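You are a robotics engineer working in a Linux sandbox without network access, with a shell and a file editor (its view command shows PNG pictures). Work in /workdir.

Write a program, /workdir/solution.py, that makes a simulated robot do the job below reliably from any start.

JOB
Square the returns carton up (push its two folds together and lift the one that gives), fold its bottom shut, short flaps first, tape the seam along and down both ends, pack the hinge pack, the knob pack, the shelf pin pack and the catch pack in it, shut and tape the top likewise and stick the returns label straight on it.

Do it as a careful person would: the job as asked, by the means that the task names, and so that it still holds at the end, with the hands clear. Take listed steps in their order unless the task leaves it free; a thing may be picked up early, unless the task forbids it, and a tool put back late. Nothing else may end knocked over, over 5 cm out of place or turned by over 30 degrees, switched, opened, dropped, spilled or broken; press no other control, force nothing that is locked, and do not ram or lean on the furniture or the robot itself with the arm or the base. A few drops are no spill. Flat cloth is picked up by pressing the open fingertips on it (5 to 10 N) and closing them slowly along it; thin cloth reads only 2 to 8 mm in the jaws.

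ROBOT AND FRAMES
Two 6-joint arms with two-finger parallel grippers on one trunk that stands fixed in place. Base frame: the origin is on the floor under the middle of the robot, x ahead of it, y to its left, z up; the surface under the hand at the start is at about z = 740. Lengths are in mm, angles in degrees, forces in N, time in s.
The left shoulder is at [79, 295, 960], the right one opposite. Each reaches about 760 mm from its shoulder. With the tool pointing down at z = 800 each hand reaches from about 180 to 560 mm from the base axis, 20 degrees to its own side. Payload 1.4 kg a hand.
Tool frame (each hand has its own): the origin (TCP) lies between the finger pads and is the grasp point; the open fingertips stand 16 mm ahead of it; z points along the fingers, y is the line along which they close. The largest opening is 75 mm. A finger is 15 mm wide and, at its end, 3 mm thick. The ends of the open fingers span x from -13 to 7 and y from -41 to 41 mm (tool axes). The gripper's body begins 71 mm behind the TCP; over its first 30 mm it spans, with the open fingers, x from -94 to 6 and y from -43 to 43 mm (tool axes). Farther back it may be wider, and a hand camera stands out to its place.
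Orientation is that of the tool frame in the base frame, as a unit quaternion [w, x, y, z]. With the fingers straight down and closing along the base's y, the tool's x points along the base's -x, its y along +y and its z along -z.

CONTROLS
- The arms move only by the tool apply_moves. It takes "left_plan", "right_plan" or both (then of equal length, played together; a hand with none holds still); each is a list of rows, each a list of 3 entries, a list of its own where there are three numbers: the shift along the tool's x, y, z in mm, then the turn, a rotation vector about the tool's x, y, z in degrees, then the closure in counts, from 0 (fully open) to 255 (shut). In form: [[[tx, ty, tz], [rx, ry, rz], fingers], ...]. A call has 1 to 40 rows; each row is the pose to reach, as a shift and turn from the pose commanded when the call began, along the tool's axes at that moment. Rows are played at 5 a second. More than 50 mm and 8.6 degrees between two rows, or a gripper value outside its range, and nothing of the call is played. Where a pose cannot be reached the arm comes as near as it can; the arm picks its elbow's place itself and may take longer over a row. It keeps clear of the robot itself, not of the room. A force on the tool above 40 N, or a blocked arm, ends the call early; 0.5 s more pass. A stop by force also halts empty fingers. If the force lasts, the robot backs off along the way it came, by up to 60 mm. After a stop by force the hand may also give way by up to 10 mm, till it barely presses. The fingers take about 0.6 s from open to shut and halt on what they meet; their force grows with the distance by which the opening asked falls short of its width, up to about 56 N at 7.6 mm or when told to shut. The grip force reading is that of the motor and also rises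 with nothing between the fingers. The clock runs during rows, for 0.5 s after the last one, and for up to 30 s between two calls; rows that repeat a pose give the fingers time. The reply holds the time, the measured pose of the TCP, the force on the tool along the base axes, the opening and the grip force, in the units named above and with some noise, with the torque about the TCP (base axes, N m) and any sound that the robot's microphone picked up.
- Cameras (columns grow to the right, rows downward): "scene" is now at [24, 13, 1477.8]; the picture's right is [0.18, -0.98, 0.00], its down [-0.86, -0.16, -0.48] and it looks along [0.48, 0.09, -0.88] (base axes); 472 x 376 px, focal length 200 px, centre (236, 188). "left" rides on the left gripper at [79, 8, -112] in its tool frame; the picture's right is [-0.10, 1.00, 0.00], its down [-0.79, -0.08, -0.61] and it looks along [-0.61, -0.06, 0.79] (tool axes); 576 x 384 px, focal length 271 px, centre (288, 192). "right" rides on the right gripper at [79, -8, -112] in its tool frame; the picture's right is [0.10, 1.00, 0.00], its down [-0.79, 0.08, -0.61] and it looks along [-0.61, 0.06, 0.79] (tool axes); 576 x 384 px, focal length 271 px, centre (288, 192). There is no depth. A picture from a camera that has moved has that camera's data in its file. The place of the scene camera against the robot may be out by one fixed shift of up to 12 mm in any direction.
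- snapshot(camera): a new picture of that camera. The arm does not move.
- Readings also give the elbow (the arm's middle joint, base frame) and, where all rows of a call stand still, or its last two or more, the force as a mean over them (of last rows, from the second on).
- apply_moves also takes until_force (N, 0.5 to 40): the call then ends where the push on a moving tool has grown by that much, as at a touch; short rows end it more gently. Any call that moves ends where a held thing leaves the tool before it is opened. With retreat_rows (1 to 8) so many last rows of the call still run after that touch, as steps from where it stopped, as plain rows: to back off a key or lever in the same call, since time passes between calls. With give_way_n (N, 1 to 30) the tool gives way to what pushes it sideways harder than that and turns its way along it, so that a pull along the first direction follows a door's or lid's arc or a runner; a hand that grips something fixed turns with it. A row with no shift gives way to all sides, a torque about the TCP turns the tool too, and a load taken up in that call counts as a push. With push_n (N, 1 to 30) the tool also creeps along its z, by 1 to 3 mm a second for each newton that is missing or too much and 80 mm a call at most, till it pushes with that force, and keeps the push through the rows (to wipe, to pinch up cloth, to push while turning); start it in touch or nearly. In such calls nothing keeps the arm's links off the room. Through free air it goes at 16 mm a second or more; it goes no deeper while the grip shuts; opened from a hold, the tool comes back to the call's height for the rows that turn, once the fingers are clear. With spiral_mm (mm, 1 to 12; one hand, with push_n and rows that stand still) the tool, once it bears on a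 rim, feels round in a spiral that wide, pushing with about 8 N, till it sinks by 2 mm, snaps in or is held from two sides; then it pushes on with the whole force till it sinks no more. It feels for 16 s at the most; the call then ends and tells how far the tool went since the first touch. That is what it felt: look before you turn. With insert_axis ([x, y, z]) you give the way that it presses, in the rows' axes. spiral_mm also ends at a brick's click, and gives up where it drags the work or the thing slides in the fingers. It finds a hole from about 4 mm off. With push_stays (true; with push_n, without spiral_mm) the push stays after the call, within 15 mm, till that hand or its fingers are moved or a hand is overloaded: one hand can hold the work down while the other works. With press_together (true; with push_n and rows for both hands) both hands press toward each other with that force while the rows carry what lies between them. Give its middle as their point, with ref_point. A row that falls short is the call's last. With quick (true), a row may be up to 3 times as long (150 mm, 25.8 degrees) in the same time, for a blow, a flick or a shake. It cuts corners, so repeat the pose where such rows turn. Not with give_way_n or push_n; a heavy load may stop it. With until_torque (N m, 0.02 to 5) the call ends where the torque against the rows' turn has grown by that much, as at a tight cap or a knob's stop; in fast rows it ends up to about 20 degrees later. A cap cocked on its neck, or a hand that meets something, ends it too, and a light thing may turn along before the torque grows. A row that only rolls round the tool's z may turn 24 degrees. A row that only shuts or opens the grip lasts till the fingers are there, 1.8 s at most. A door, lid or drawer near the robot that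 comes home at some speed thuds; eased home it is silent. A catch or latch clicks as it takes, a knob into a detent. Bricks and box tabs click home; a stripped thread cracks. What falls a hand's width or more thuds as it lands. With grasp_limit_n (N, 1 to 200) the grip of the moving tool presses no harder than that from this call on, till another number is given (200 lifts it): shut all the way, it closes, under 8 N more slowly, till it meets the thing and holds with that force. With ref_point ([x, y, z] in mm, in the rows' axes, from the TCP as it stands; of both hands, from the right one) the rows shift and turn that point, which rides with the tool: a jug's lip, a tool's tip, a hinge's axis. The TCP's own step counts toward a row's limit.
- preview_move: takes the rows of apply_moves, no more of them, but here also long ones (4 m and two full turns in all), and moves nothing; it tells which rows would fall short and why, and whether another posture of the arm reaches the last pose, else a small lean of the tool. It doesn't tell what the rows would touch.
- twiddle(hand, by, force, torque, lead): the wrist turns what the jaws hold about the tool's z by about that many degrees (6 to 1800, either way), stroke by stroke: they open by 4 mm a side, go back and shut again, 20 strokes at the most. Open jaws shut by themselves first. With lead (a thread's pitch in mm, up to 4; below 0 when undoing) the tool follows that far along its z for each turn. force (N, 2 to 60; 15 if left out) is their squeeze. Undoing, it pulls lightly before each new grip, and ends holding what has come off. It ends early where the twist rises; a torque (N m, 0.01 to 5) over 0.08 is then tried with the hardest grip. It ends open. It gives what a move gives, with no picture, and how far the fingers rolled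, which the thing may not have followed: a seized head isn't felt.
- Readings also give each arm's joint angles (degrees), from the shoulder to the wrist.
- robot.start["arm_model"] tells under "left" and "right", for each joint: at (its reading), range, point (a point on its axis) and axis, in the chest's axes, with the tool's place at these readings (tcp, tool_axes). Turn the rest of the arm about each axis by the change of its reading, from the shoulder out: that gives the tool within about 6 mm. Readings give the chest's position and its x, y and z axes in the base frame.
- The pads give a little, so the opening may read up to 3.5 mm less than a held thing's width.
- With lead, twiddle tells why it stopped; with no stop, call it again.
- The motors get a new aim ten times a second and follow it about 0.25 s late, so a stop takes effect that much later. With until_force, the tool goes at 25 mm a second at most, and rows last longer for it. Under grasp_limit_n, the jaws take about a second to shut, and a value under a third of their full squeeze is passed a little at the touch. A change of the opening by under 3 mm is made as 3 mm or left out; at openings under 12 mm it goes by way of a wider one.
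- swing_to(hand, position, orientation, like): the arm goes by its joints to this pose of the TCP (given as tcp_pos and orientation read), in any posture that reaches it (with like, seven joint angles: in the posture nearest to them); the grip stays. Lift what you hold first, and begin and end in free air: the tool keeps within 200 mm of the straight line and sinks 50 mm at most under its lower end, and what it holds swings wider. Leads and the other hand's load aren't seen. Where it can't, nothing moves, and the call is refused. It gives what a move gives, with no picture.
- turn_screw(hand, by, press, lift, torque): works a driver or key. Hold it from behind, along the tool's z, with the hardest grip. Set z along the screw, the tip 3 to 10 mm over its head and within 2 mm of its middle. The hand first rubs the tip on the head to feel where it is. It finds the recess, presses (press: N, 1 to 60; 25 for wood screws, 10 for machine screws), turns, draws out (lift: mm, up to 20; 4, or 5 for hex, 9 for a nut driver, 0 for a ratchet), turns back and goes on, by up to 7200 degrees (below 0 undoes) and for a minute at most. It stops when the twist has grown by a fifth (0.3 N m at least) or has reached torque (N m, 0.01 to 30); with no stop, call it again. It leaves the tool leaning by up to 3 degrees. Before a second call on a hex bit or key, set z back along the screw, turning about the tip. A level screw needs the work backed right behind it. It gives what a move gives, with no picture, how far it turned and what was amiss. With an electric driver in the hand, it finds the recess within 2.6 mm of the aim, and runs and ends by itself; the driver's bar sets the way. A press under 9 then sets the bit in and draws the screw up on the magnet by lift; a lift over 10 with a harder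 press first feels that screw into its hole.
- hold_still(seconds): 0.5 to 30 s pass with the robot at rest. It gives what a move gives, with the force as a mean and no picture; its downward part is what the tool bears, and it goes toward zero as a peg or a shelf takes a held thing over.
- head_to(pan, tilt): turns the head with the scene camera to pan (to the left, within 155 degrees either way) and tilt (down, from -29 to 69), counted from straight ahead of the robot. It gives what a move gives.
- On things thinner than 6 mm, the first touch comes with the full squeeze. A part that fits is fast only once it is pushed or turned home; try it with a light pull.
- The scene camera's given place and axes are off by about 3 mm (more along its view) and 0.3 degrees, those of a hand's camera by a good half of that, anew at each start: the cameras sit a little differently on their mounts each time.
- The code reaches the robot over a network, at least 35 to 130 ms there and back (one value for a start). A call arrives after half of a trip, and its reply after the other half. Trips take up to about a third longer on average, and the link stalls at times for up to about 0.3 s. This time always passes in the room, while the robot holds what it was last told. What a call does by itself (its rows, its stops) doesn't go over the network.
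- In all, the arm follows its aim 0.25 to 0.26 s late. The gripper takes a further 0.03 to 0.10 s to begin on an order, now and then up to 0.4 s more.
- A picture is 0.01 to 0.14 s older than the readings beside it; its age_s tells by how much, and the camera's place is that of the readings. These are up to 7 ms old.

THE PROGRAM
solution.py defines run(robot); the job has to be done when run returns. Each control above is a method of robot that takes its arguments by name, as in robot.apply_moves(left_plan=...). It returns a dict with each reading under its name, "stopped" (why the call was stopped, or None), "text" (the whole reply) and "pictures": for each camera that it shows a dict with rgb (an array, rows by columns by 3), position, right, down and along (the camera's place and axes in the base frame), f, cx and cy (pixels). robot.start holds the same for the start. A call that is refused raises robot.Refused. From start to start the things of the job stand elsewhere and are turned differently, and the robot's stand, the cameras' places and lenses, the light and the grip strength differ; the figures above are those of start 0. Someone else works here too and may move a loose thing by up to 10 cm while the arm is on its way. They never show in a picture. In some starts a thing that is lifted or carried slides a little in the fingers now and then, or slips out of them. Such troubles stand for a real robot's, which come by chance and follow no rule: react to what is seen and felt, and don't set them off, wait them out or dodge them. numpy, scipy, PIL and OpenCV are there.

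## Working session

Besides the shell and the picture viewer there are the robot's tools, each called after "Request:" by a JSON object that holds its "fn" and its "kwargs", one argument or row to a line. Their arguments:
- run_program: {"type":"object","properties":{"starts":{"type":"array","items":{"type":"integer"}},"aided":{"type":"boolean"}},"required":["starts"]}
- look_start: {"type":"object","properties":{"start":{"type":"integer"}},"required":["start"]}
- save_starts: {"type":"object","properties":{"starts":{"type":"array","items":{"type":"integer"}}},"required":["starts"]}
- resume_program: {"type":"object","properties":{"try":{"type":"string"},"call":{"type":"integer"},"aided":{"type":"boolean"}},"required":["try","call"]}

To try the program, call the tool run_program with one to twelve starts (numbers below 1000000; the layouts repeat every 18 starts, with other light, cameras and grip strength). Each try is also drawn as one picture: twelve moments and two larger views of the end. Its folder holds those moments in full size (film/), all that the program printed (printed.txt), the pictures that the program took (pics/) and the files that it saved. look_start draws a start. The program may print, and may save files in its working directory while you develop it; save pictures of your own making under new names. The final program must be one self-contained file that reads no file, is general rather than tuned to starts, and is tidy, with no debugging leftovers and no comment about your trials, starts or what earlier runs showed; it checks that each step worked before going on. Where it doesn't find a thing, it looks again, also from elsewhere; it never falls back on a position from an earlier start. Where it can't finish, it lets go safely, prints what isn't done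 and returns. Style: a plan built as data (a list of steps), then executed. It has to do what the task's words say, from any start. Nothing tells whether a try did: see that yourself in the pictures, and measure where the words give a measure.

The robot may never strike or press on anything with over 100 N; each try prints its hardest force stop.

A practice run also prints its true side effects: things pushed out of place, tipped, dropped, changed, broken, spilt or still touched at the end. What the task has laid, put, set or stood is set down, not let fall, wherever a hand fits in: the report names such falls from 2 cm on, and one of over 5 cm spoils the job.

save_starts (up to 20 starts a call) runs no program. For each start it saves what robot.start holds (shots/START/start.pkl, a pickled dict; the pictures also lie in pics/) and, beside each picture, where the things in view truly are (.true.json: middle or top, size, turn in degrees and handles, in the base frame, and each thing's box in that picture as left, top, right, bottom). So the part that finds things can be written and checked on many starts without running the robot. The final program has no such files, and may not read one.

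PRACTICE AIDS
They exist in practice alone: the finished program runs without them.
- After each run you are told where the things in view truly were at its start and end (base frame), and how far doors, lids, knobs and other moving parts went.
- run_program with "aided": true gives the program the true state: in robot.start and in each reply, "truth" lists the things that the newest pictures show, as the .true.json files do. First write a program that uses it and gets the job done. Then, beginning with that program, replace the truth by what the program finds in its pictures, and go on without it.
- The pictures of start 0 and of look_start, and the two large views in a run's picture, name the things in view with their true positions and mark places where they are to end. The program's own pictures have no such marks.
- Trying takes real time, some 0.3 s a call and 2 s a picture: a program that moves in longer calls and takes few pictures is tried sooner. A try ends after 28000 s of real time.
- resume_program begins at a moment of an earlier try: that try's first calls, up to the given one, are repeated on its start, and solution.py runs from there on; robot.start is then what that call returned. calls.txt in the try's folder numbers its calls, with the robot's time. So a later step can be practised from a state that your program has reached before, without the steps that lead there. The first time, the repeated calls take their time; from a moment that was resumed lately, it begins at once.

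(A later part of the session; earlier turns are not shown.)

```bash
cd /workdir; ls; wc -l src/*.py; cat mk; cat src/a_geo.py src/b_arm.py
```

```text
bak
dev
dr
drall
lg
mk
pics
runs
shots
sm
solution.py
src
start0
sv
v
   177 src/a_geo.py
   112 src/b_arm.py
   173 src/c_rig.py
   167 src/d_things.py
   188 src/e_plan.py
   180 src/f_see.py
   172 src/g_fit.py
   224 src/h_look.py
   829 src/i_steps.py
   100 src/j_run.py
  2322 total
#!/bin/bash
# mk RUN CALL FROM TO : solution.py that resumes
cat > /workdir/solution.py <<EOF
import sys; sys.path.insert(0,'/workdir/dev')
from dg import *
def run(robot):
    g=D(robot); L,R=g.hands; g.watching=${W:-False}; g.cheat=${C:-False}
    $( [ "$1" != "-" ] && echo "g.resume('$1',$2); L,R=g.hands" )
    ${PRE}
    steps(g,$3,$4)
    ${POST}
    away(g)
EOF
import contextlib
import copy
import functools
import itertools
import math
import re

import cv2
import numpy as np
from scipy import ndimage, optimize, spatial
from scipy.spatial.transform import Rotation

X, Y, Z = np.eye(3)
HANDS = ("left", "right")


class Failure(Exception):
    """A step did not work."""


class Moved(Failure):
    """A thing is not where the step was planned for."""


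# ---------------------------------------------------------------- geometry

def vec(*a):
    return np.array(a, float)


def norm(v):
    return np.linalg.norm(v, axis=-1)


def unit(v):
    v = np.asarray(v, float)
    return v / norm(v)[..., None]


def sind(a):
    return np.sin(np.radians(a))


def cosd(a):
    return np.cos(np.radians(a))


def atan2d(y, x):
    return np.degrees(np.arctan2(y, x))


def wrap(a, period=360.0):
    return (a + period / 2) % period - period / 2


def heading(v):
    return atan2d(v[..., 1], v[..., 0])


def line(a, b, count):
    return np.linspace(np.array(a, float), np.array(b, float), count)


def grid(*ranges):
    """All combinations of the values, as one array for each range."""
    return np.array(list(itertools.product(*ranges)), float).T


def rot(axis, deg):
    x, y, z = unit(axis)
    k = np.array([[0, -z, y], [z, 0, -x], [-y, x, 0]])
    a = np.radians(np.asarray(deg, float))[..., None, None]
    return np.eye(3) + np.sin(a) * k + (1 - np.cos(a)) * (k @ k)


def spin(R, v):
    return (R @ np.asarray(v, float)[..., None])[..., 0]


def rotvec(R):
    return np.degrees(Rotation.from_matrix(R).as_rotvec())


def from_rotvec(v):
    return Rotation.from_rotvec(np.radians(v)).as_matrix()


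def axes(z, y):
    """The frame with this z axis whose y axis is nearest to y."""
    z = unit(z)
    x = unit(np.cross(y, z))
    return np.stack(np.broadcast_arrays(x, np.cross(z, x), z), axis=-1)


class Pose:
    """A rigid placement, or an array of them."""

    def __init__(self, p=(0, 0, 0), R=np.eye(3)):
        self.p, self.R = np.array(p, float), np.array(R, float)

    def __matmul__(self, other):
        if isinstance(other, Pose):
            return Pose(self @ other.p, self.R @ other.R)
        if self.R.ndim == 2:
            return np.asarray(other, float) @ self.R.T + self.p
        return spin(self.R, other) + self.p

    def __add__(self, shift):
        return Pose(self.p + shift, self.R)

    def __sub__(self, shift):
        return Pose(self.p - shift, self.R)

    def __getitem__(self, index):
        shape = np.broadcast_shapes(self.p.shape[:-1], self.R.shape[:-2])
        return Pose(np.broadcast_to(self.p, shape + (3,))[index], np.broadcast_to(self.R, shape + (3, 3))[index])

    @property
    def yaw(self):
        return heading(self.R[..., 0])

    def inv(self):
        back = np.swapaxes(self.R, -1, -2)
        return Pose(-spin(back, self.p), back)

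    def turned(self, axis, deg, about):
        R = rot(axis, deg)
        return Pose(about + spin(R, self.p - about), R @ self.R)

    def toward(self, other, part, point=(0, 0, 0)):
        """Part of the way to the other pose; the given point of the frame goes straight."""
        R = self.R @ from_rotvec(rotvec(self.R.T @ other.R) * part)
        return placed(point, (self @ point) * (1 - part) + (other @ point) * part, R)

    def distance(self, other):
        return norm(self.p - other.p), norm(rotvec(self.R.T @ other.R))


def placed(point, where, R):
    """The pose with orientation R that has its own point at where."""
    return Pose(np.asarray(where, float) - spin(R, point), R)


def level(x, y, z, yaw):
    return Pose(np.stack(np.broadcast_arrays(x, y, z), axis=-1), rot(Z, yaw))


def dots(points):
    """The points as balls without a radius."""
    return np.concatenate([points, 0 * points[..., :1]], axis=-1)


def carried(pose, balls):
    """Balls (x, y, z, radius) that are given in the frame of the pose, or of each of many."""
    points = balls[:, :3] @ np.swapaxes(pose.R, -1, -2) + pose.p[..., None, :]
    return np.concatenate([points, np.broadcast_to(balls[:, 3:], points.shape[:-1] + (1,))], axis=-1)


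class Block:
    """An oriented box. With more than four sides it looks like the cylinder along z that fits in it."""

    def __init__(self, pose, size, sides=4):
        self.pose, self.half, self.sides = pose, np.array(size, float) / 2, sides

    def at(self, frame):
        return Block(frame @ self.pose, 2 * self.half, self.sides)

    def gaps(self, balls):
        d = np.abs(self.pose.inv() @ balls[..., :3]) - self.half
        return norm(np.maximum(d, 0)) + np.minimum(d.max(axis=-1), 0) - balls[..., 3]

    def balls(self, spacing=25.0):
        """Points that fill the box, in the frame that its pose is given in."""
        return dots(self.pose @ grid(*[np.linspace(-h, h, 1 + math.ceil(2 * h / spacing)) for h in self.half]).T)


DOWN = axes(-Z, Y)
from a_geo import *


# ---------------------------------------------------------------- the arms

TIP = vec(-1, 0, 16)


def finger_outline():
    """Points on the edges of one finger, whose pad lies in the plane y = 0."""
    levels = [(16, -8, 7, 3), (0, -25, 8, 7), (-20, -45, 9, 14), (-35, -66, 10, 22), (-48, -95, 10, 30),
              (-66, -95, 10, 30)]
    points = []
    for a, b in zip(levels, levels[1:]):
        for z, back, front, thick in line(a, b, 3)[:2]:
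            for x in np.linspace(back, front, 2 + int((front - back) / 30)):
                points += [(x, 0, z, 0), (x, thick, z, 0)]
    return np.array(points)


FINGER = finger_outline()
GRIPPER = np.array([(x, y, -78, 8) for x in np.linspace(-86, -2, 5) for y in np.linspace(-37, 37, 4)]
                   + [(-44, 0, z, 30) for z in (-105, -125, -145, -166)] + [(-82, 0, -98, 14)]
                   + [(x, 0, -123, 5) for x in (0, 15, 30, 45, 60)], float)


class Arm:
    """Closed-form kinematics of one arm. Joint angles are in degrees; arrays of postures are allowed."""
    LOW = vec(-148, -88, 2, -88, 2, -118)
    HIGH = vec(173, 118, 175, 88, 178, 118)
    HUB, UPPER, FORE, CRANK, WRIST = 19.9, 264.1, 252.3, 13.82, 74.0
    TOOL = vec(43.95, 0, 166.3)
    # Degrees for each N m: how far the motors give, and how far the links bend beyond the motors' readings.
    GIVE, FLEX = vec(0.29, 0.16, 0.2, 2.9, 3.8, 4.8), vec(0.05, 0.04, 0.07, 0.5, 0.8, 0.8)

    def __init__(self, hand):
        self.side = 1 if hand == "right" else -1
        self.base = Pose((60, -300 * self.side, 959.6))

    def joints(self, q):
        """Shoulder, elbow, wrist pitch joint and wrist centre."""
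        out = rot(Z, self.side * q[..., 0])[..., 0]
        pitch = np.cumsum(q[..., 1:4], axis=-1) - (0, self.CRANK, 0)
        points = [out * self.HUB]
        for k, length in enumerate((self.UPPER, self.FORE, self.WRIST)):
            points.append(points[-1] + length * (out * sind(pitch[..., k, None]) + Z * cosd(pitch[..., k, None])))
        return [self.base @ point for point in points]

    def forward(self, q):
        s = self.side
        R = (self.base.R @ rot(Z, s * q[..., 0]) @ rot(Y, q[..., 1:4].sum(-1) - 180) @ rot(X, s * (90 - q[..., 4]))
             @ DOWN @ rot(Z, s * q[..., 5]))
        return Pose(self.joints(q)[3] + R @ self.TOOL, R)

    def inverse(self, pose):
        """Joint angles for the pose, and the degrees left to the nearest joint stop."""
        s, pose = self.side, self.base.inv() @ pose
        w = pose.p - pose.R @ self.TOOL
        swing = heading(w)
        R = rot(Z, -swing) @ pose.R
        yaw = np.degrees(np.arcsin(np.clip(R[..., 1, 2], -1, 1)))
        pitch = atan2d(R[..., 0, 2], R[..., 2, 2]) % 360
        r = norm(w[..., :2]) - self.HUB - self.WRIST * sind(pitch)
        z = w[..., 2] - self.WRIST * cosd(pitch)
        c = (r * r + z * z - self.UPPER ** 2 - self.FORE ** 2) / (2 * self.UPPER * self.FORE)
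        bend = np.degrees(np.arccos(np.clip(c, -1, 1)))
        upper = atan2d(r, z) - atan2d(self.FORE * sind(bend), self.UPPER + self.FORE * cosd(bend))
        elbow = bend + self.CRANK
        q = np.stack([s * swing, upper, elbow, pitch - upper - elbow, 90 - s * yaw,
                      s * atan2d(R[..., 1, 0], R[..., 1, 1])], axis=-1)
        return q, self.room(q) - 200 * np.maximum(0, c - 1)

    def room(self, q):
        return np.minimum(np.minimum(q - self.LOW, self.HIGH - q).min(axis=-1), q[..., 2] - self.CRANK - 15)

    def torques(self, q, points, forces):
        """The torque about each joint (columns) of each force at its point (rows)."""
        s = self.side
        shoulder, elbow, wrist, centre = self.joints(q)
        swing = rot(Z, s * q[0])
        nod = swing @ rot(Y, q[1:4].sum() - 180)
        turns = np.array([s * Z, *[swing @ Y] * 3, -s * nod @ X, -s * nod @ rot(X, s * (90 - q[4])) @ Z])
        levers = np.array(points)[:, None] - (self.base.p, shoulder, elbow, wrist, centre, centre)
        return (np.cross(levers, np.array(forces)[:, None]) * turns).sum(axis=-1) / 1000

    def sag(self, q):
        """How far the links bend under their own weight."""
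        points = *self.joints(q)[1:], self.forward(q) @ (-37, 0, -111)
        borne = np.arange(6) < vec(2, 3, 4, 6)[:, None]
        return self.FLEX * (self.torques(q, points, np.outer((-12, -9, -4, -9), Z)) * borne).sum(axis=0)

    def tool_outline(self, gap):
        finger = FINGER + (0, gap / 2, 0, 0)
        return np.vstack([finger, finger * (1, -1, 1, 1), GRIPPER, [(82, -8 * self.side, -120, 17)]])

    def parts(self, q, gap):
        """The arm and its fingers, as sets of balls whose hulls cover them."""
        finger = FINGER + (0, gap / 2, 0, 0)
        rack = np.array([(x, y, -56, 2) for x in (-90, 12) for y in (-gap / 2 - 33, gap / 2 + 33)])
        parts = [finger, finger * (1, -1, 1, 1), rack, *np.split(self.tool_outline(gap)[2 * len(finger):], (20, 25))]
        return [carried(self.forward(q), part) for part in parts] + np.split(self.outline(q, finger[:0]), (4, 11))

    def outline(self, q, tool):
        """Balls that cover the arm's links, after those that ride with the tool."""
        shoulder, elbow, wrist, centre = self.joints(q)
        back = np.cross(rot(Z, self.side * q[..., 0])[..., 1], centre - wrist) / -self.WRIST
        points = np.concatenate([line(shoulder, elbow, 6)[2:], line(elbow, wrist, 8)[1:],
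                                 line(wrist + 30 * back, centre + 65 * back, 3), [centre + 35 * back]])
        points = np.moveaxis(points, 0, -2)
        radii = np.broadcast_to(np.r_[[45] * 4, np.linspace(72, 45, 7), [34] * 3, 30], points.shape[:-1])
        links = np.concatenate([points, radii[..., None]], axis=-1)
        return np.concatenate([carried(self.forward(q), tool), links], axis=-2)
```

```bash
cd /workdir; cat src/c_rig.py src/d_things.py
```

```text
from b_arm import *


# ---------------------------------------------------------------- moving the hands

class Way:
    """A waypoint: tool pose, finger gap, and a force to exert at a point of the tool."""

    def __init__(self, pose=None, gap=None, push=(0, 0, 0), at=(0, 0, 0)):
        self.pose, self.gap = pose, gap
        self.push, self.at = np.array(push, float), np.array(at, float)

    def within(self, frame):
        return Way(frame @ self.pose, self.gap, frame.R @ self.push, self.at)


class Hand:
    """One arm's readings and command, and what it holds. arm is the true one, nominal is what the readings assume."""
    adrift = False

    def __init__(self, name, reading):
        self.name = name
        self.arm, self.nominal = Arm(name), Arm(name)
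        self.arm.base = self.nominal.base.turned(Y, -0.9, vec(0, 0, 960)) - 1.2 * Z
        self.offset = np.zeros(6)
        self.let_go()
        self.update(reading)
        self.sent = self.nominal.forward(self.q)
        self.aim = Way(self.sent, self.gap)
        self.aim.pose = self.pose()

    def hold(self, thing, grip):
        """Notes that the thing rides with the tool, whose pose in the thing's frame is grip."""
        self.thing, self.grip, self.held = thing, grip, thing.at(grip.inv()).balls()
        self.weight, self.weight_at = thing.weight, grip.inv() @ thing.balance

    def let_go(self):
        self.thing, self.held, self.weight, self.weight_at = None, np.zeros((0, 4)), 0.0, np.zeros(3)

    def update(self, reading):
        self.q = np.delete(np.array(reading[self.name + "_joint angles"], float), 2)
        self.gap = reading[self.name + "_finger_gap"]
        self.squeeze = reading[self.name + "_finger_force"]
        self.force = np.array(reading[self.name + "_contact_force"], float)

    def load(self, q, way):
        """The joint torques that it takes to carry the held thing and to push as the waypoint says."""
        return self.arm.torques(q, way.pose @ (way.at, self.weight_at), (way.push, Z * self.weight)).sum(axis=0)

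    def posture(self):
        """The links' true angles."""
        q = self.q + self.offset
        return q + self.arm.sag(q) - Arm.FLEX * self.load(q, self.aim)

    def pose(self):
        return self.arm.forward(self.posture())

    def tool(self, gap=None, touching=False):
        """Balls round the tool and its load. For work by touch, the fingertips may come closer."""
        balls = self.arm.tool_outline(self.gap if gap is None else gap)
        if touching:
            balls[:, 3] -= np.maximum(0, 16 - 0.3 * (TIP[2] - balls[:, 2]))
        return np.vstack([balls, self.held])

    def outline(self, pose=None, gap=None):
        q = self.posture() if pose is None else self.arm.inverse(pose)[0]
        return self.arm.outline(q, self.tool(gap))

    def command(self, way):
        """The pose that the motors have to aim at for the waypoint, with the push and the load's sag."""
        q = self.arm.inverse(way.pose)[0]
        aim = q - self.offset - self.arm.sag(q) + (Arm.GIVE + Arm.FLEX) * self.load(q, way)
        return self.nominal.forward(np.clip(aim, Arm.LOW + 0.5, Arm.HIGH - 0.5))


class Rig:
    """Moves the hands through true poses, allowing for joint offsets and soft joints."""

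    def __init__(self, robot):
        self.robot = robot
        self.reading = robot.start
        self.left, self.right = self.hands = [Hand(name, robot.start) for name in HANDS]
        self.lenses = {camera: np.zeros(6) for camera in HANDS + ("scene",)}
        self.tints = {camera: np.zeros(3) for camera in self.lenses}

    def take(self, reading):
        self.reading = reading
        for hand in self.hands:
            hand.update(reading)
            if hand.thing:
                hand.thing.pose = hand.pose() @ hand.grip.inv()
        return reading

    def other(self, hand):
        return self.right if hand is self.left else self.left

    def go(self, hand, *ways, **options):
        self.move({hand: ways}, **options)

    def move(self, paths, step=30.0, turn=7.0, rest=0, **options):
        """Plays one list of waypoints for each hand given, all equally long."""
        last = {hand: hand.aim for hand in paths}
        rows = {hand: [] for hand in paths}
        for stage in zip(*paths.values()):
            goal, count = {}, 1
            for hand, way in zip(paths, stage):
                a, way = last[hand], way if isinstance(way, Way) else Way(way)
                at = way.at if way.at.any() or not a.push.any() else a.at
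                goal[hand] = b = Way(a.pose if way.pose is None else way.pose,
                                     a.gap if way.gap is None else way.gap, way.push, at)
                shift, angle = a.pose.distance(b.pose)
                shift = max(shift, norm(a.pose @ at - b.pose @ at)) + 2.5 * norm(b.push - a.push)
                count = max(count, math.ceil(shift / step - 1e-6), math.ceil(angle / turn - 1e-6))
            for hand in paths:
                a, b = last[hand], goal[hand]
                rows[hand] += [Way(a.pose.toward(b.pose, part, b.at), b.gap, a.push + (b.push - a.push) * part, b.at)
                               for part in np.arange(1, count + 1) / count]
            last = goal
        self.play({hand: ways + ways[-1:] * rest for hand, ways in rows.items()}, options)

    def play(self, rows, options):
        queue, before = [], {hand: hand.sent for hand in rows}
        for ways in zip(*rows.values()):
            poses = {hand: hand.command(way) for hand, way in zip(rows, ways)}
            sizes = [before[hand].distance(poses[hand]) for hand in rows]
            count = max(1, max(math.ceil(max(shift / 48, angle / 8.3)) for shift, angle in sizes))
            queue += [{hand: (before[hand].toward(poses[hand], k / count), way) for hand, way in zip(rows, ways)}
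                      for k in range(1, count + 1)]
            before = poses
        while queue:
            count = 1
            while count < min(40, len(queue)) and all(
                    hand.sent.distance(queue[count][hand][0])[1] < 160 for hand in rows):
                count += 1
            part, queue = queue[:count], queue[count:]
            plans = {}
            for hand in rows:
                steps = [(hand.sent.inv() @ row[hand][0], row[hand][1].gap) for row in part]
                plans[hand.name + "_plan"] = [[pose.p.tolist(), rotvec(pose.R).tolist(), 255 * max(0, 1 - gap / 75)]
                                              for pose, gap in steps]
            self.take(self.robot.apply_moves(**plans, **options))
            short = re.search(r"out of reach.*?row (\d+).*?short by ([\d.]+) mm and ([\d.]+)", self.reading["text"])
            if self.reading["stopped"] or short:
                self.halted(part)
                if self.reading["stopped"] or max(float(short[2]), float(short[3])) > 8:
                    raise Failure("a move was cut short: " + (self.reading["stopped"] or "out of reach"))
                return self.play({hand: [row[hand][1] for row in part[int(short[1]):] + queue] for hand in rows}, options)
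            for hand in rows:
                hand.sent, hand.aim = part[-1][hand]

    def halted(self, rows):
        """After a stop the command is the measured pose, or lies on the path as far as the tool got."""
        text = self.reading["stopped"] or re.search(".*out of reach.*", self.reading["text"])[0]
        found = re.search(r"row (\d+)", text)
        rows = rows[:int(found.group(1))] if found else rows
        for hand in rows[0]:
            now = hand.nominal.forward(hand.q)
            path = [(hand.sent, hand.aim)] + [row[hand] for row in rows]
            tries = [(a[0].toward(b[0], part), a[1], b[1], part)
                     for a, b in list(zip(path, path[1:]))[-6:] for part in np.linspace(0, 1, 11)]
            sent, a, b, part = min(tries, key=lambda t: np.dot(t[0].distance(now), (1, 2)))
            hand.sent, hand.aim = sent, Way(a.pose.toward(b.pose, part), b.gap, b.push, b.at)
            if "now the measured" in text or f"{hand.name} hand out of reach" in text:
                hand.sent, hand.aim = now, Way(hand.pose(), b.gap)
            hand.adrift = True

    def anchor(self, hand):
        """Gives the hand's command anew, as a place, since a halt leaves it known only roughly."""
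        with contextlib.suppress(self.robot.Refused):
            self.take(self.robot.swing_to(hand=hand.name, position=hand.sent.p.tolist(),
                                          orientation=np.roll(Rotation.from_matrix(hand.sent.R).as_quat(), 1).tolist(),
                                          like=list(self.reading[hand.name + "_joint angles"])))
            hand.adrift = False
from c_rig import *


# ---------------------------------------------------------------- the things of the job

TABLE = 740.0
TRUNK = [Block(Pose((30, 0, 885)), (240, 810, 30)), Block(Pose((15, 5, 1200)), (40, 40, 640))]


def box(middle, size, sides=4):
    return Block(Pose(middle), size, sides)


class Thing:
    """Something on the table. In its own frame, the blocks parts cover it, and the edges of the blocks shown are
    those that pictures show. It has its colour about its point mark, and its looks may be turned by up to turn."""
    parts = shown = colour = None
    mark, turn, weight, balance = np.zeros(3), 180, 0.0, np.zeros(3)
    spread, sure = (8, 8, 6), 0.68

    def __init__(self, name, pose):
        self.name, self.pose = name, pose

    def at(self, pose):
        twin = copy.copy(self)
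        twin.pose = pose
        return twin

    def changed(self, x):
        return self.at(self.pose.turned(Z, x[2], self.pose.p) + (x[0], x[1], 0))

    def variants(self):
        """The ways in which it may lie after a fall."""
        return [self]

    def blocks(self):
        return [block.at(self.pose) for block in self.parts]

    def looks(self):
        return [block.at(self.pose) for block in self.shown] if self.shown else self.blocks()

    def balls(self, spacing=25.0):
        return np.vstack([block.balls(spacing) for block in self.blocks()])


class Table(Thing):
    """The table, and the wall along its left edge."""
    parts = [box((0, 0, -50), (900, 2000, 100)), box((0, 720, 300), (1400, 100, 1200))]
    shown, turn, sure = [box((0, 0, -12), (700, 1300, 24))], 3, 0.5


class Leaflet(Thing):
    shown = [Block(Pose((0, -20, 2), rot(X, -30)), (420, 3, 300))]
    parts = shown + [box((0, 30, 0), (420, 60, 130))]
    colour, turn = (0.28, -0.19, -0.23), 45


class Feeder(Thing):
    LABEL = box((0, -26.5, 38), (76, 114, 0.4))
    parts = [box((0, 3.5, -0.5), (119, 107, 73)), LABEL]
    colour = (-0.47, -0.25, -0.32)


class Pack(Thing):
    turn, squeeze = 90, 22

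    def __init__(self, name, size, colour):
        super().__init__(name, Pose(Z * (TABLE + size[2] / 2)))
        self.size, self.width, self.colour, self.parts = vec(*size), size[1], colour, [box((0, 0, 0), size)]

    def variants(self):
        length, width, height = sorted(self.size, reverse=True)
        packs = [Pack(self.name, size, self.colour)
                 for size in ((length, width, height), (length, height, width), (width, height, length))]
        return [pack.at(level(*self.pose.p[:2], pack.pose.p[2], self.pose.yaw)) for pack in packs]


class Label(Thing):
    """Its origin is where it is held. As an obstacle it is as thick as its free end may droop."""
    parts, shown, width = [box((0, 43, -25), (76, 114, 50))], [box((0, 43, 0), (76, 114, 0.4))], 0
    colour, mark, sure = (0.4, -0.21, -0.26), vec(0, 43, 0), 0.5


class Gun(Thing):
    """x runs from the handle to the roller, and z is up while the gun lies on its side plate."""
    ROLLER = vec(141, -50.5, 0)
    weight, balance, width, squeeze = 5.0, vec(10, -5, 0), 22, 200
    parts = [box((-90, -18.5, 0), (129, 22, 34)), box((36, 9, 0), (109, 72, 58)), box((36, 9, 0), (72, 109, 58)),
             box((108, -22, 0), (36, 50, 58)), box((141, -45, 0), (24, 35, 58))]
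    shown = [box((36.5, 9, 1.3), (107, 107, 47.5), 24), box((36.5, 9, 25.3), (72, 72, 0.4), 18),
             box((140.5, -51, 1.5), (24, 24, 51), 10), Block(Pose((-93.5, -18.5, 0), rot(Y, 90)), (33, 22, 121), 8)]
    colour, mark = (-0.1, 0.55, -0.21), vec(36, 9, 25)

    def variants(self):
        return [self.at(level(*self.pose.p[:2], TABLE + 29, self.pose.yaw) @ Pose(R=rot(X, roll))) for roll in (0, 180)]


class Carton(Thing):
    """x runs along the seam, z toward the upper end; the origin is midway between the walls.

    lean is the angle by which it is out of square, with the wall at +y shifted toward +x.
    angles holds how far each flap (end, kind, side) is folded in; taped tells whether the upper ones are fixed."""
    FLAP, SPAN = 81.0, (150, 216)
    SHORT, LONG = 0, 1
    sure, taped = 0.56, False

    def __init__(self, name):
        super().__init__(name, Pose(Z * (TABLE + 6.5), rot(X, 90)))
        self.lean, self.guesses = 88.0, []
        self.angles = {key: 0.0 for key in itertools.product((1, -1), (self.SHORT, self.LONG), (1, -1))}

    @property
    def spread(self):
        return (8, 8, 5, 2, 12, 5, 5, 5, 5)[:3 if self.lean > 83 else 9 if self.lean < 25 else 5]

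    def at(self, pose):
        twin = super().at(pose)
        twin.angles = dict(self.angles)
        return twin

    def changed(self, x):
        """After x, y and the turn may come changes of the height, the lean and the upper flaps' angles."""
        twin, (rise, lean, *flaps) = super().changed(x), np.r_[x[3:], np.zeros(9 - len(x))]
        twin.lean += lean
        lying, u = abs(self.pose.R[2, 1]), self.pose.R[:, 0]
        twin.pose += Z * rise + lying * 80 * (Z * (cosd(twin.lean) - cosd(self.lean)) + u * (sind(twin.lean) - sind(self.lean)))
        for key, angle in zip(self.angles, [] if self.taped else flaps):
            twin.angles[key] += angle
        return twin

    def variants(self):
        return [self, *self.guesses]

    def sheared(self, lean):
        return self.changed(vec(0, 0, 0, 0, lean - self.lean))

    def folded(self, kind):
        """The lesser angle of a pair of flaps of the upper end."""
        return min(self.angles[1, kind, side] for side in (1, -1))

    def wall(self, kind, side):
        """A wall's frame: the origin is in its middle, x is the carton's z, z its outward normal."""
        slanted = rot(Z, -self.lean)
        out = side * (slanted @ X, Y)[kind]
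        middle = side * (110 * X, slanted @ Y * 80)[kind] + 2 * out
        return self.pose @ Pose(middle, np.column_stack([Z, np.cross(out, Z), out]))

    def flap(self, end, kind, side, angle=None):
        """A flap's frame: the origin is mid-hinge, x runs out along it, z is its outward normal."""
        angle = self.angles[end, kind, side] if angle is None else angle
        return self.wall(kind, side) @ Pose(X * end * (49, 53)[kind], rot(Z, 90 - 90 * end) @ rot(Y, angle))

    def leaf(self, key, angle=None):
        return Block(self.flap(*key, angle) @ Pose(X * self.FLAP / 2), (self.FLAP, self.SPAN[key[1]], 4))

    def fold(self, kind, angle, end=1):
        self.angles.update({(end, kind, side): angle for side in (1, -1)})

    def flip(self):
        """Counts the other end as the upper one."""
        self.pose, self.taped = self.pose @ Pose(R=rot(X, 180)), False
        self.angles = {(end, kind, side): self.angles[-end, kind, side * (1 - 2 * kind)] for end, kind, side in self.angles}

    def blocks(self, *without):
        walls = [Block(self.wall(kind, side), ((98, 164, 4), (106, 224, 4))[kind])
                 for kind in (self.SHORT, self.LONG) for side in (1, -1)]
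        return walls + [self.leaf(key) for key in self.angles if key not in without]
```

```bash
cd /workdir; cat src/e_plan.py
```

```text
from d_things import *


# ---------------------------------------------------------------- planning

FAR = 40.0


def attitudes():
    """Tool orientations all over the lower hemisphere and a little beyond."""
    ways = [(lean, swing, roll) for lean in range(0, 101, 10)
            for swing in np.linspace(0, 360, max(1, round(30 * sind(lean))), endpoint=False)
            for roll in range(0, 360, 15)]
    lean, swing, roll = np.array(ways).T
    return rot(Z, swing) @ rot(Y, -lean) @ rot(Z, roll - swing) @ DOWN


ATTITUDES = attitudes()


def clearance(balls, blocks, others=None):
    """The least gap, up to FAR, between each set of balls and the blocks or other balls."""
    flat = balls.reshape(-1, 4)
    gaps = np.full(len(flat), FAR)
    *places, radii = flat.T.copy()
    low, high = places - (radii + FAR), places + (radii + FAR)

    def near(a, b):
        close = (high[2] > a[2]) & (low[2] < b[2])
        for k in (0, 1):
            close &= (high[k] > a[k]) & (low[k] < b[k])
        return np.flatnonzero(close)

    for block in blocks:
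        reach = np.abs(block.pose.R) @ block.half
        some = near(block.pose.p - reach, block.pose.p + reach)
        if len(some):
            gaps[some] = np.minimum(gaps[some], block.gaps(flat[some]))
    sizes = np.digitize(others[:, 3], (3, 12, 20)) if others is not None else ()
    for part in [others[sizes == size] for size in set(sizes)]:
        some = near((part[:, :3] - part[:, 3:]).min(axis=0), (part[:, :3] + part[:, 3:]).max(axis=0))
        distance, nearest = spatial.cKDTree(part[:, :3]).query(flat[some, :3], distance_upper_bound=FAR + 90)
        gaps[some] = np.minimum(gaps[some], distance - part[nearest % len(part), 3] - flat[some, 3])
    return gaps.reshape(balls.shape[:-1]).min(axis=-1)


def strain(room, gap):
    """The cost of a posture that is short of joint room or of clearance."""
    return np.maximum(0, 18 - room) ** 2 / 8 + np.maximum(0, 16 - gap) ** 2 / 4 + 1e3 * ((room < 3) | (gap < 2))


class Stage:
    """Tool poses that would all do at one moment, with a cost for each and what is in the way then.

    The hand must also have room when it is moved by each of the shifts, and with a load that it has yet to take.
    It may come nearer by leeway where what is in the way gives."""

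    def __init__(self, poses, cost, blocks, gap=0.0, others=None, shifts=(), load=np.zeros((0, 4)), leeway=0):
        self.poses, self.cost, self.blocks, self.gap, self.others = poses[:], cost, blocks, gap, others
        self.shifts, self.load, self.leeway = [np.zeros(3), *shifts], load, leeway

    def clearance(self, hand, q):
        tool = np.vstack([hand.tool(self.gap, touching=True), self.load])
        return self.leeway + np.concatenate([clearance(hand.arm.outline(q[k:k + 300], tool), self.blocks, self.others)
                                             for k in range(0, len(q), 300)])


def choose(hand, stages, keep=250, smooth=1.0):
    """The best pose of each stage, such that the arm moves little between them, and the worst cost."""
    layers = []
    for stage in stages:
        q, room = map(np.array, zip(*[hand.arm.inverse(stage.poses + shift) for shift in stage.shifts]))
        cost = stage.cost + strain(room.min(axis=0), FAR)
        best = np.argsort(cost)[:keep * 3]
        cost = cost[best] + strain(90, np.min([stage.clearance(hand, shifted[best]) for shifted in q], axis=0))
        order = np.argsort(cost)[:keep]
        layers.append((best[order], q[0, best[order]], cost[order]))
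    total, back = layers[0][2], []
    for (_, before, _), (_, q, cost) in zip(layers, layers[1:]):
        sums = total + smooth * ((q[:, None] - before) ** 2).sum(-1) / 100
        back.append(sums.argmin(axis=1))
        total = cost + sums.min(axis=1)
    picks = [total.argmin()]
    for links in reversed(back):
        picks.insert(0, links[picks[0]])
    return ([stage.poses[layer[0][k]] for stage, layer, k in zip(stages, layers, picks)],
            max(layer[2][k] for layer, k in zip(layers, picks)))


def rate(hand, stages, keep=2000):
    """For stages whose poses go together by their index, as with a grip that is kept: the cost of each index."""
    postures = [[hand.arm.inverse(stage.poses + shift) for shift in stage.shifts] for stage in stages]
    rooms = [np.min([room for _, room in shifted], axis=0) for shifted in postures]
    cost = sum(stage.cost for stage in stages) + strain(np.min(rooms, axis=0), FAR)
    best, gaps = np.argsort(cost)[:np.clip((cost < 1e3).sum(), 1, keep)], np.zeros(len(cost))
    gaps[best] = np.min([stage.clearance(hand, q[best]) for stage, shifted in zip(stages, postures) for q, _ in shifted], axis=0)
    return cost + strain(90, gaps)


def route(hand, goal, tool, blocks, others):
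    """Postures that lead from the hand's aim to the goal posture, clear of everything; None if none is found."""
    arm = hand.arm
    start = arm.inverse(hand.aim.pose)[0]
    ends = arm.outline(np.array([start, goal]), tool)
    slack = clearance(ends, blocks, others)
    if slack[1] < -8 or arm.room(goal) < 1:
        return None

    def length(a, b):
        return np.abs((a - b) * (1.5, 1.5, 1.2, 1, 1, 0.8)).max(axis=-1) + 0.1 * norm(a - b)

    def free(q, wanted):
        balls = arm.outline(q, tool)
        moved = norm(balls[:, None, :, :3] - ends[..., :3])[..., :len(tool)].mean(axis=-1)
        need = np.minimum(wanted, (slack - 1 + 0.15 * moved).min(axis=1))
        return clearance(balls, blocks, others) >= need

    def joined(a, b, wanted):
        return free(line(a, b, 3 + int(length(a, b) / 4))[1:-1], wanted).all()

    rng = np.random.default_rng(0)
    for wanted, count in ((25, 150), (25, 500), (12, 500), (4, 500)):
        if joined(start, goal, wanted):
            return [goal]
        vias = start + (goal - start) * rng.uniform(0, 1, (count, 1))
        vias += (rng.normal(size=(count, 6)) * (20, 20, 25, 30, 25, 25) - (0, 18, 5, 0, 0, 0)) * rng.uniform(
            0.2, 1.3, (count, 1))
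        shifted = [arm.inverse(arm.forward(end) + rng.normal(size=(count // 4, 3)) * 90)[0] for end in (start, goal)]
        vias = np.vstack([vias, *shifted])
        vias = vias[arm.room(vias) > 8]
        vias = vias[free(vias, wanted + 10)]
        outward, inward = [], []
        for via in vias[np.argsort(length(start, vias) + length(vias, goal))][:count // 4]:
            first, second = joined(start, via, wanted), joined(via, goal, wanted)
            if first and second:
                return [via, goal]
            outward += [via] * bool(first)
            inward += [via] * bool(second)
        pairs = sorted(itertools.product(outward, inward),
                       key=lambda p: length(start, p[0]) + length(*p) + length(p[1], goal))
        for a, b in pairs[::1 + len(pairs) // 60]:
            if joined(a, b, wanted):
                return [a, b, goal]
    return None


class Bench(Rig):
    """The robot with what it knows of the things before it."""

    def __init__(self, robot):
        super().__init__(robot)
        self.things = []

    def blocks(self, *without):
        without += self.left.thing, self.right.thing
        return TRUNK + [block for thing in self.things if thing not in without for block in thing.blocks()]

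    def plan(self, hand, stages, what, **options):
        poses, cost = choose(hand, stages, **options)
        if cost >= 1e3:
            raise Failure(f"the {hand.name} hand has no room to {what}")
        return poses

    def plan_grip(self, stages, what, hands=None):
        """The hand and its poses that suit all the stages best."""
        cost, hand = min(((rate(hand, stages), hand) for hand in hands or self.hands), key=lambda option: option[0].min())
        if cost.min() >= 1e3:
            raise Failure(f"no hand has room to {what}")
        return hand, [stage.poses[cost.argmin()] for stage in stages]

    def travel(self, hand, pose, gap=None, rest=2, without=()):
        """Takes the hand to the pose through free air."""
        gap = hand.aim.gap if gap is None else gap
        tool = hand.tool(hand.gap if hand.thing else gap)
        postures = route(hand, hand.arm.inverse(pose)[0], tool, self.blocks(*without), self.other(hand).outline())
        if postures is None:
            raise Failure(f"no free way for the {hand.name} hand")
        ways, before = [], hand.arm.inverse(hand.aim.pose)[0]
        for q in postures:
            poses = hand.arm.forward(line(before, q, 60))
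            steps = [poses[k].distance(poses[k + 1]) for k in range(59)]
            count = math.ceil(max(np.max(steps, axis=0) * 59 / (40, 8)) + 0.01)
            ways += [Way(hand.arm.forward(posture), gap) for posture in line(before, q, count + 1)[1:]]
            ways += ways[-1:] * (rest if q is postures[-1] else 1)
            before = q
        self.play({hand: ways}, {})
        if hand.adrift:
            self.anchor(hand)
```

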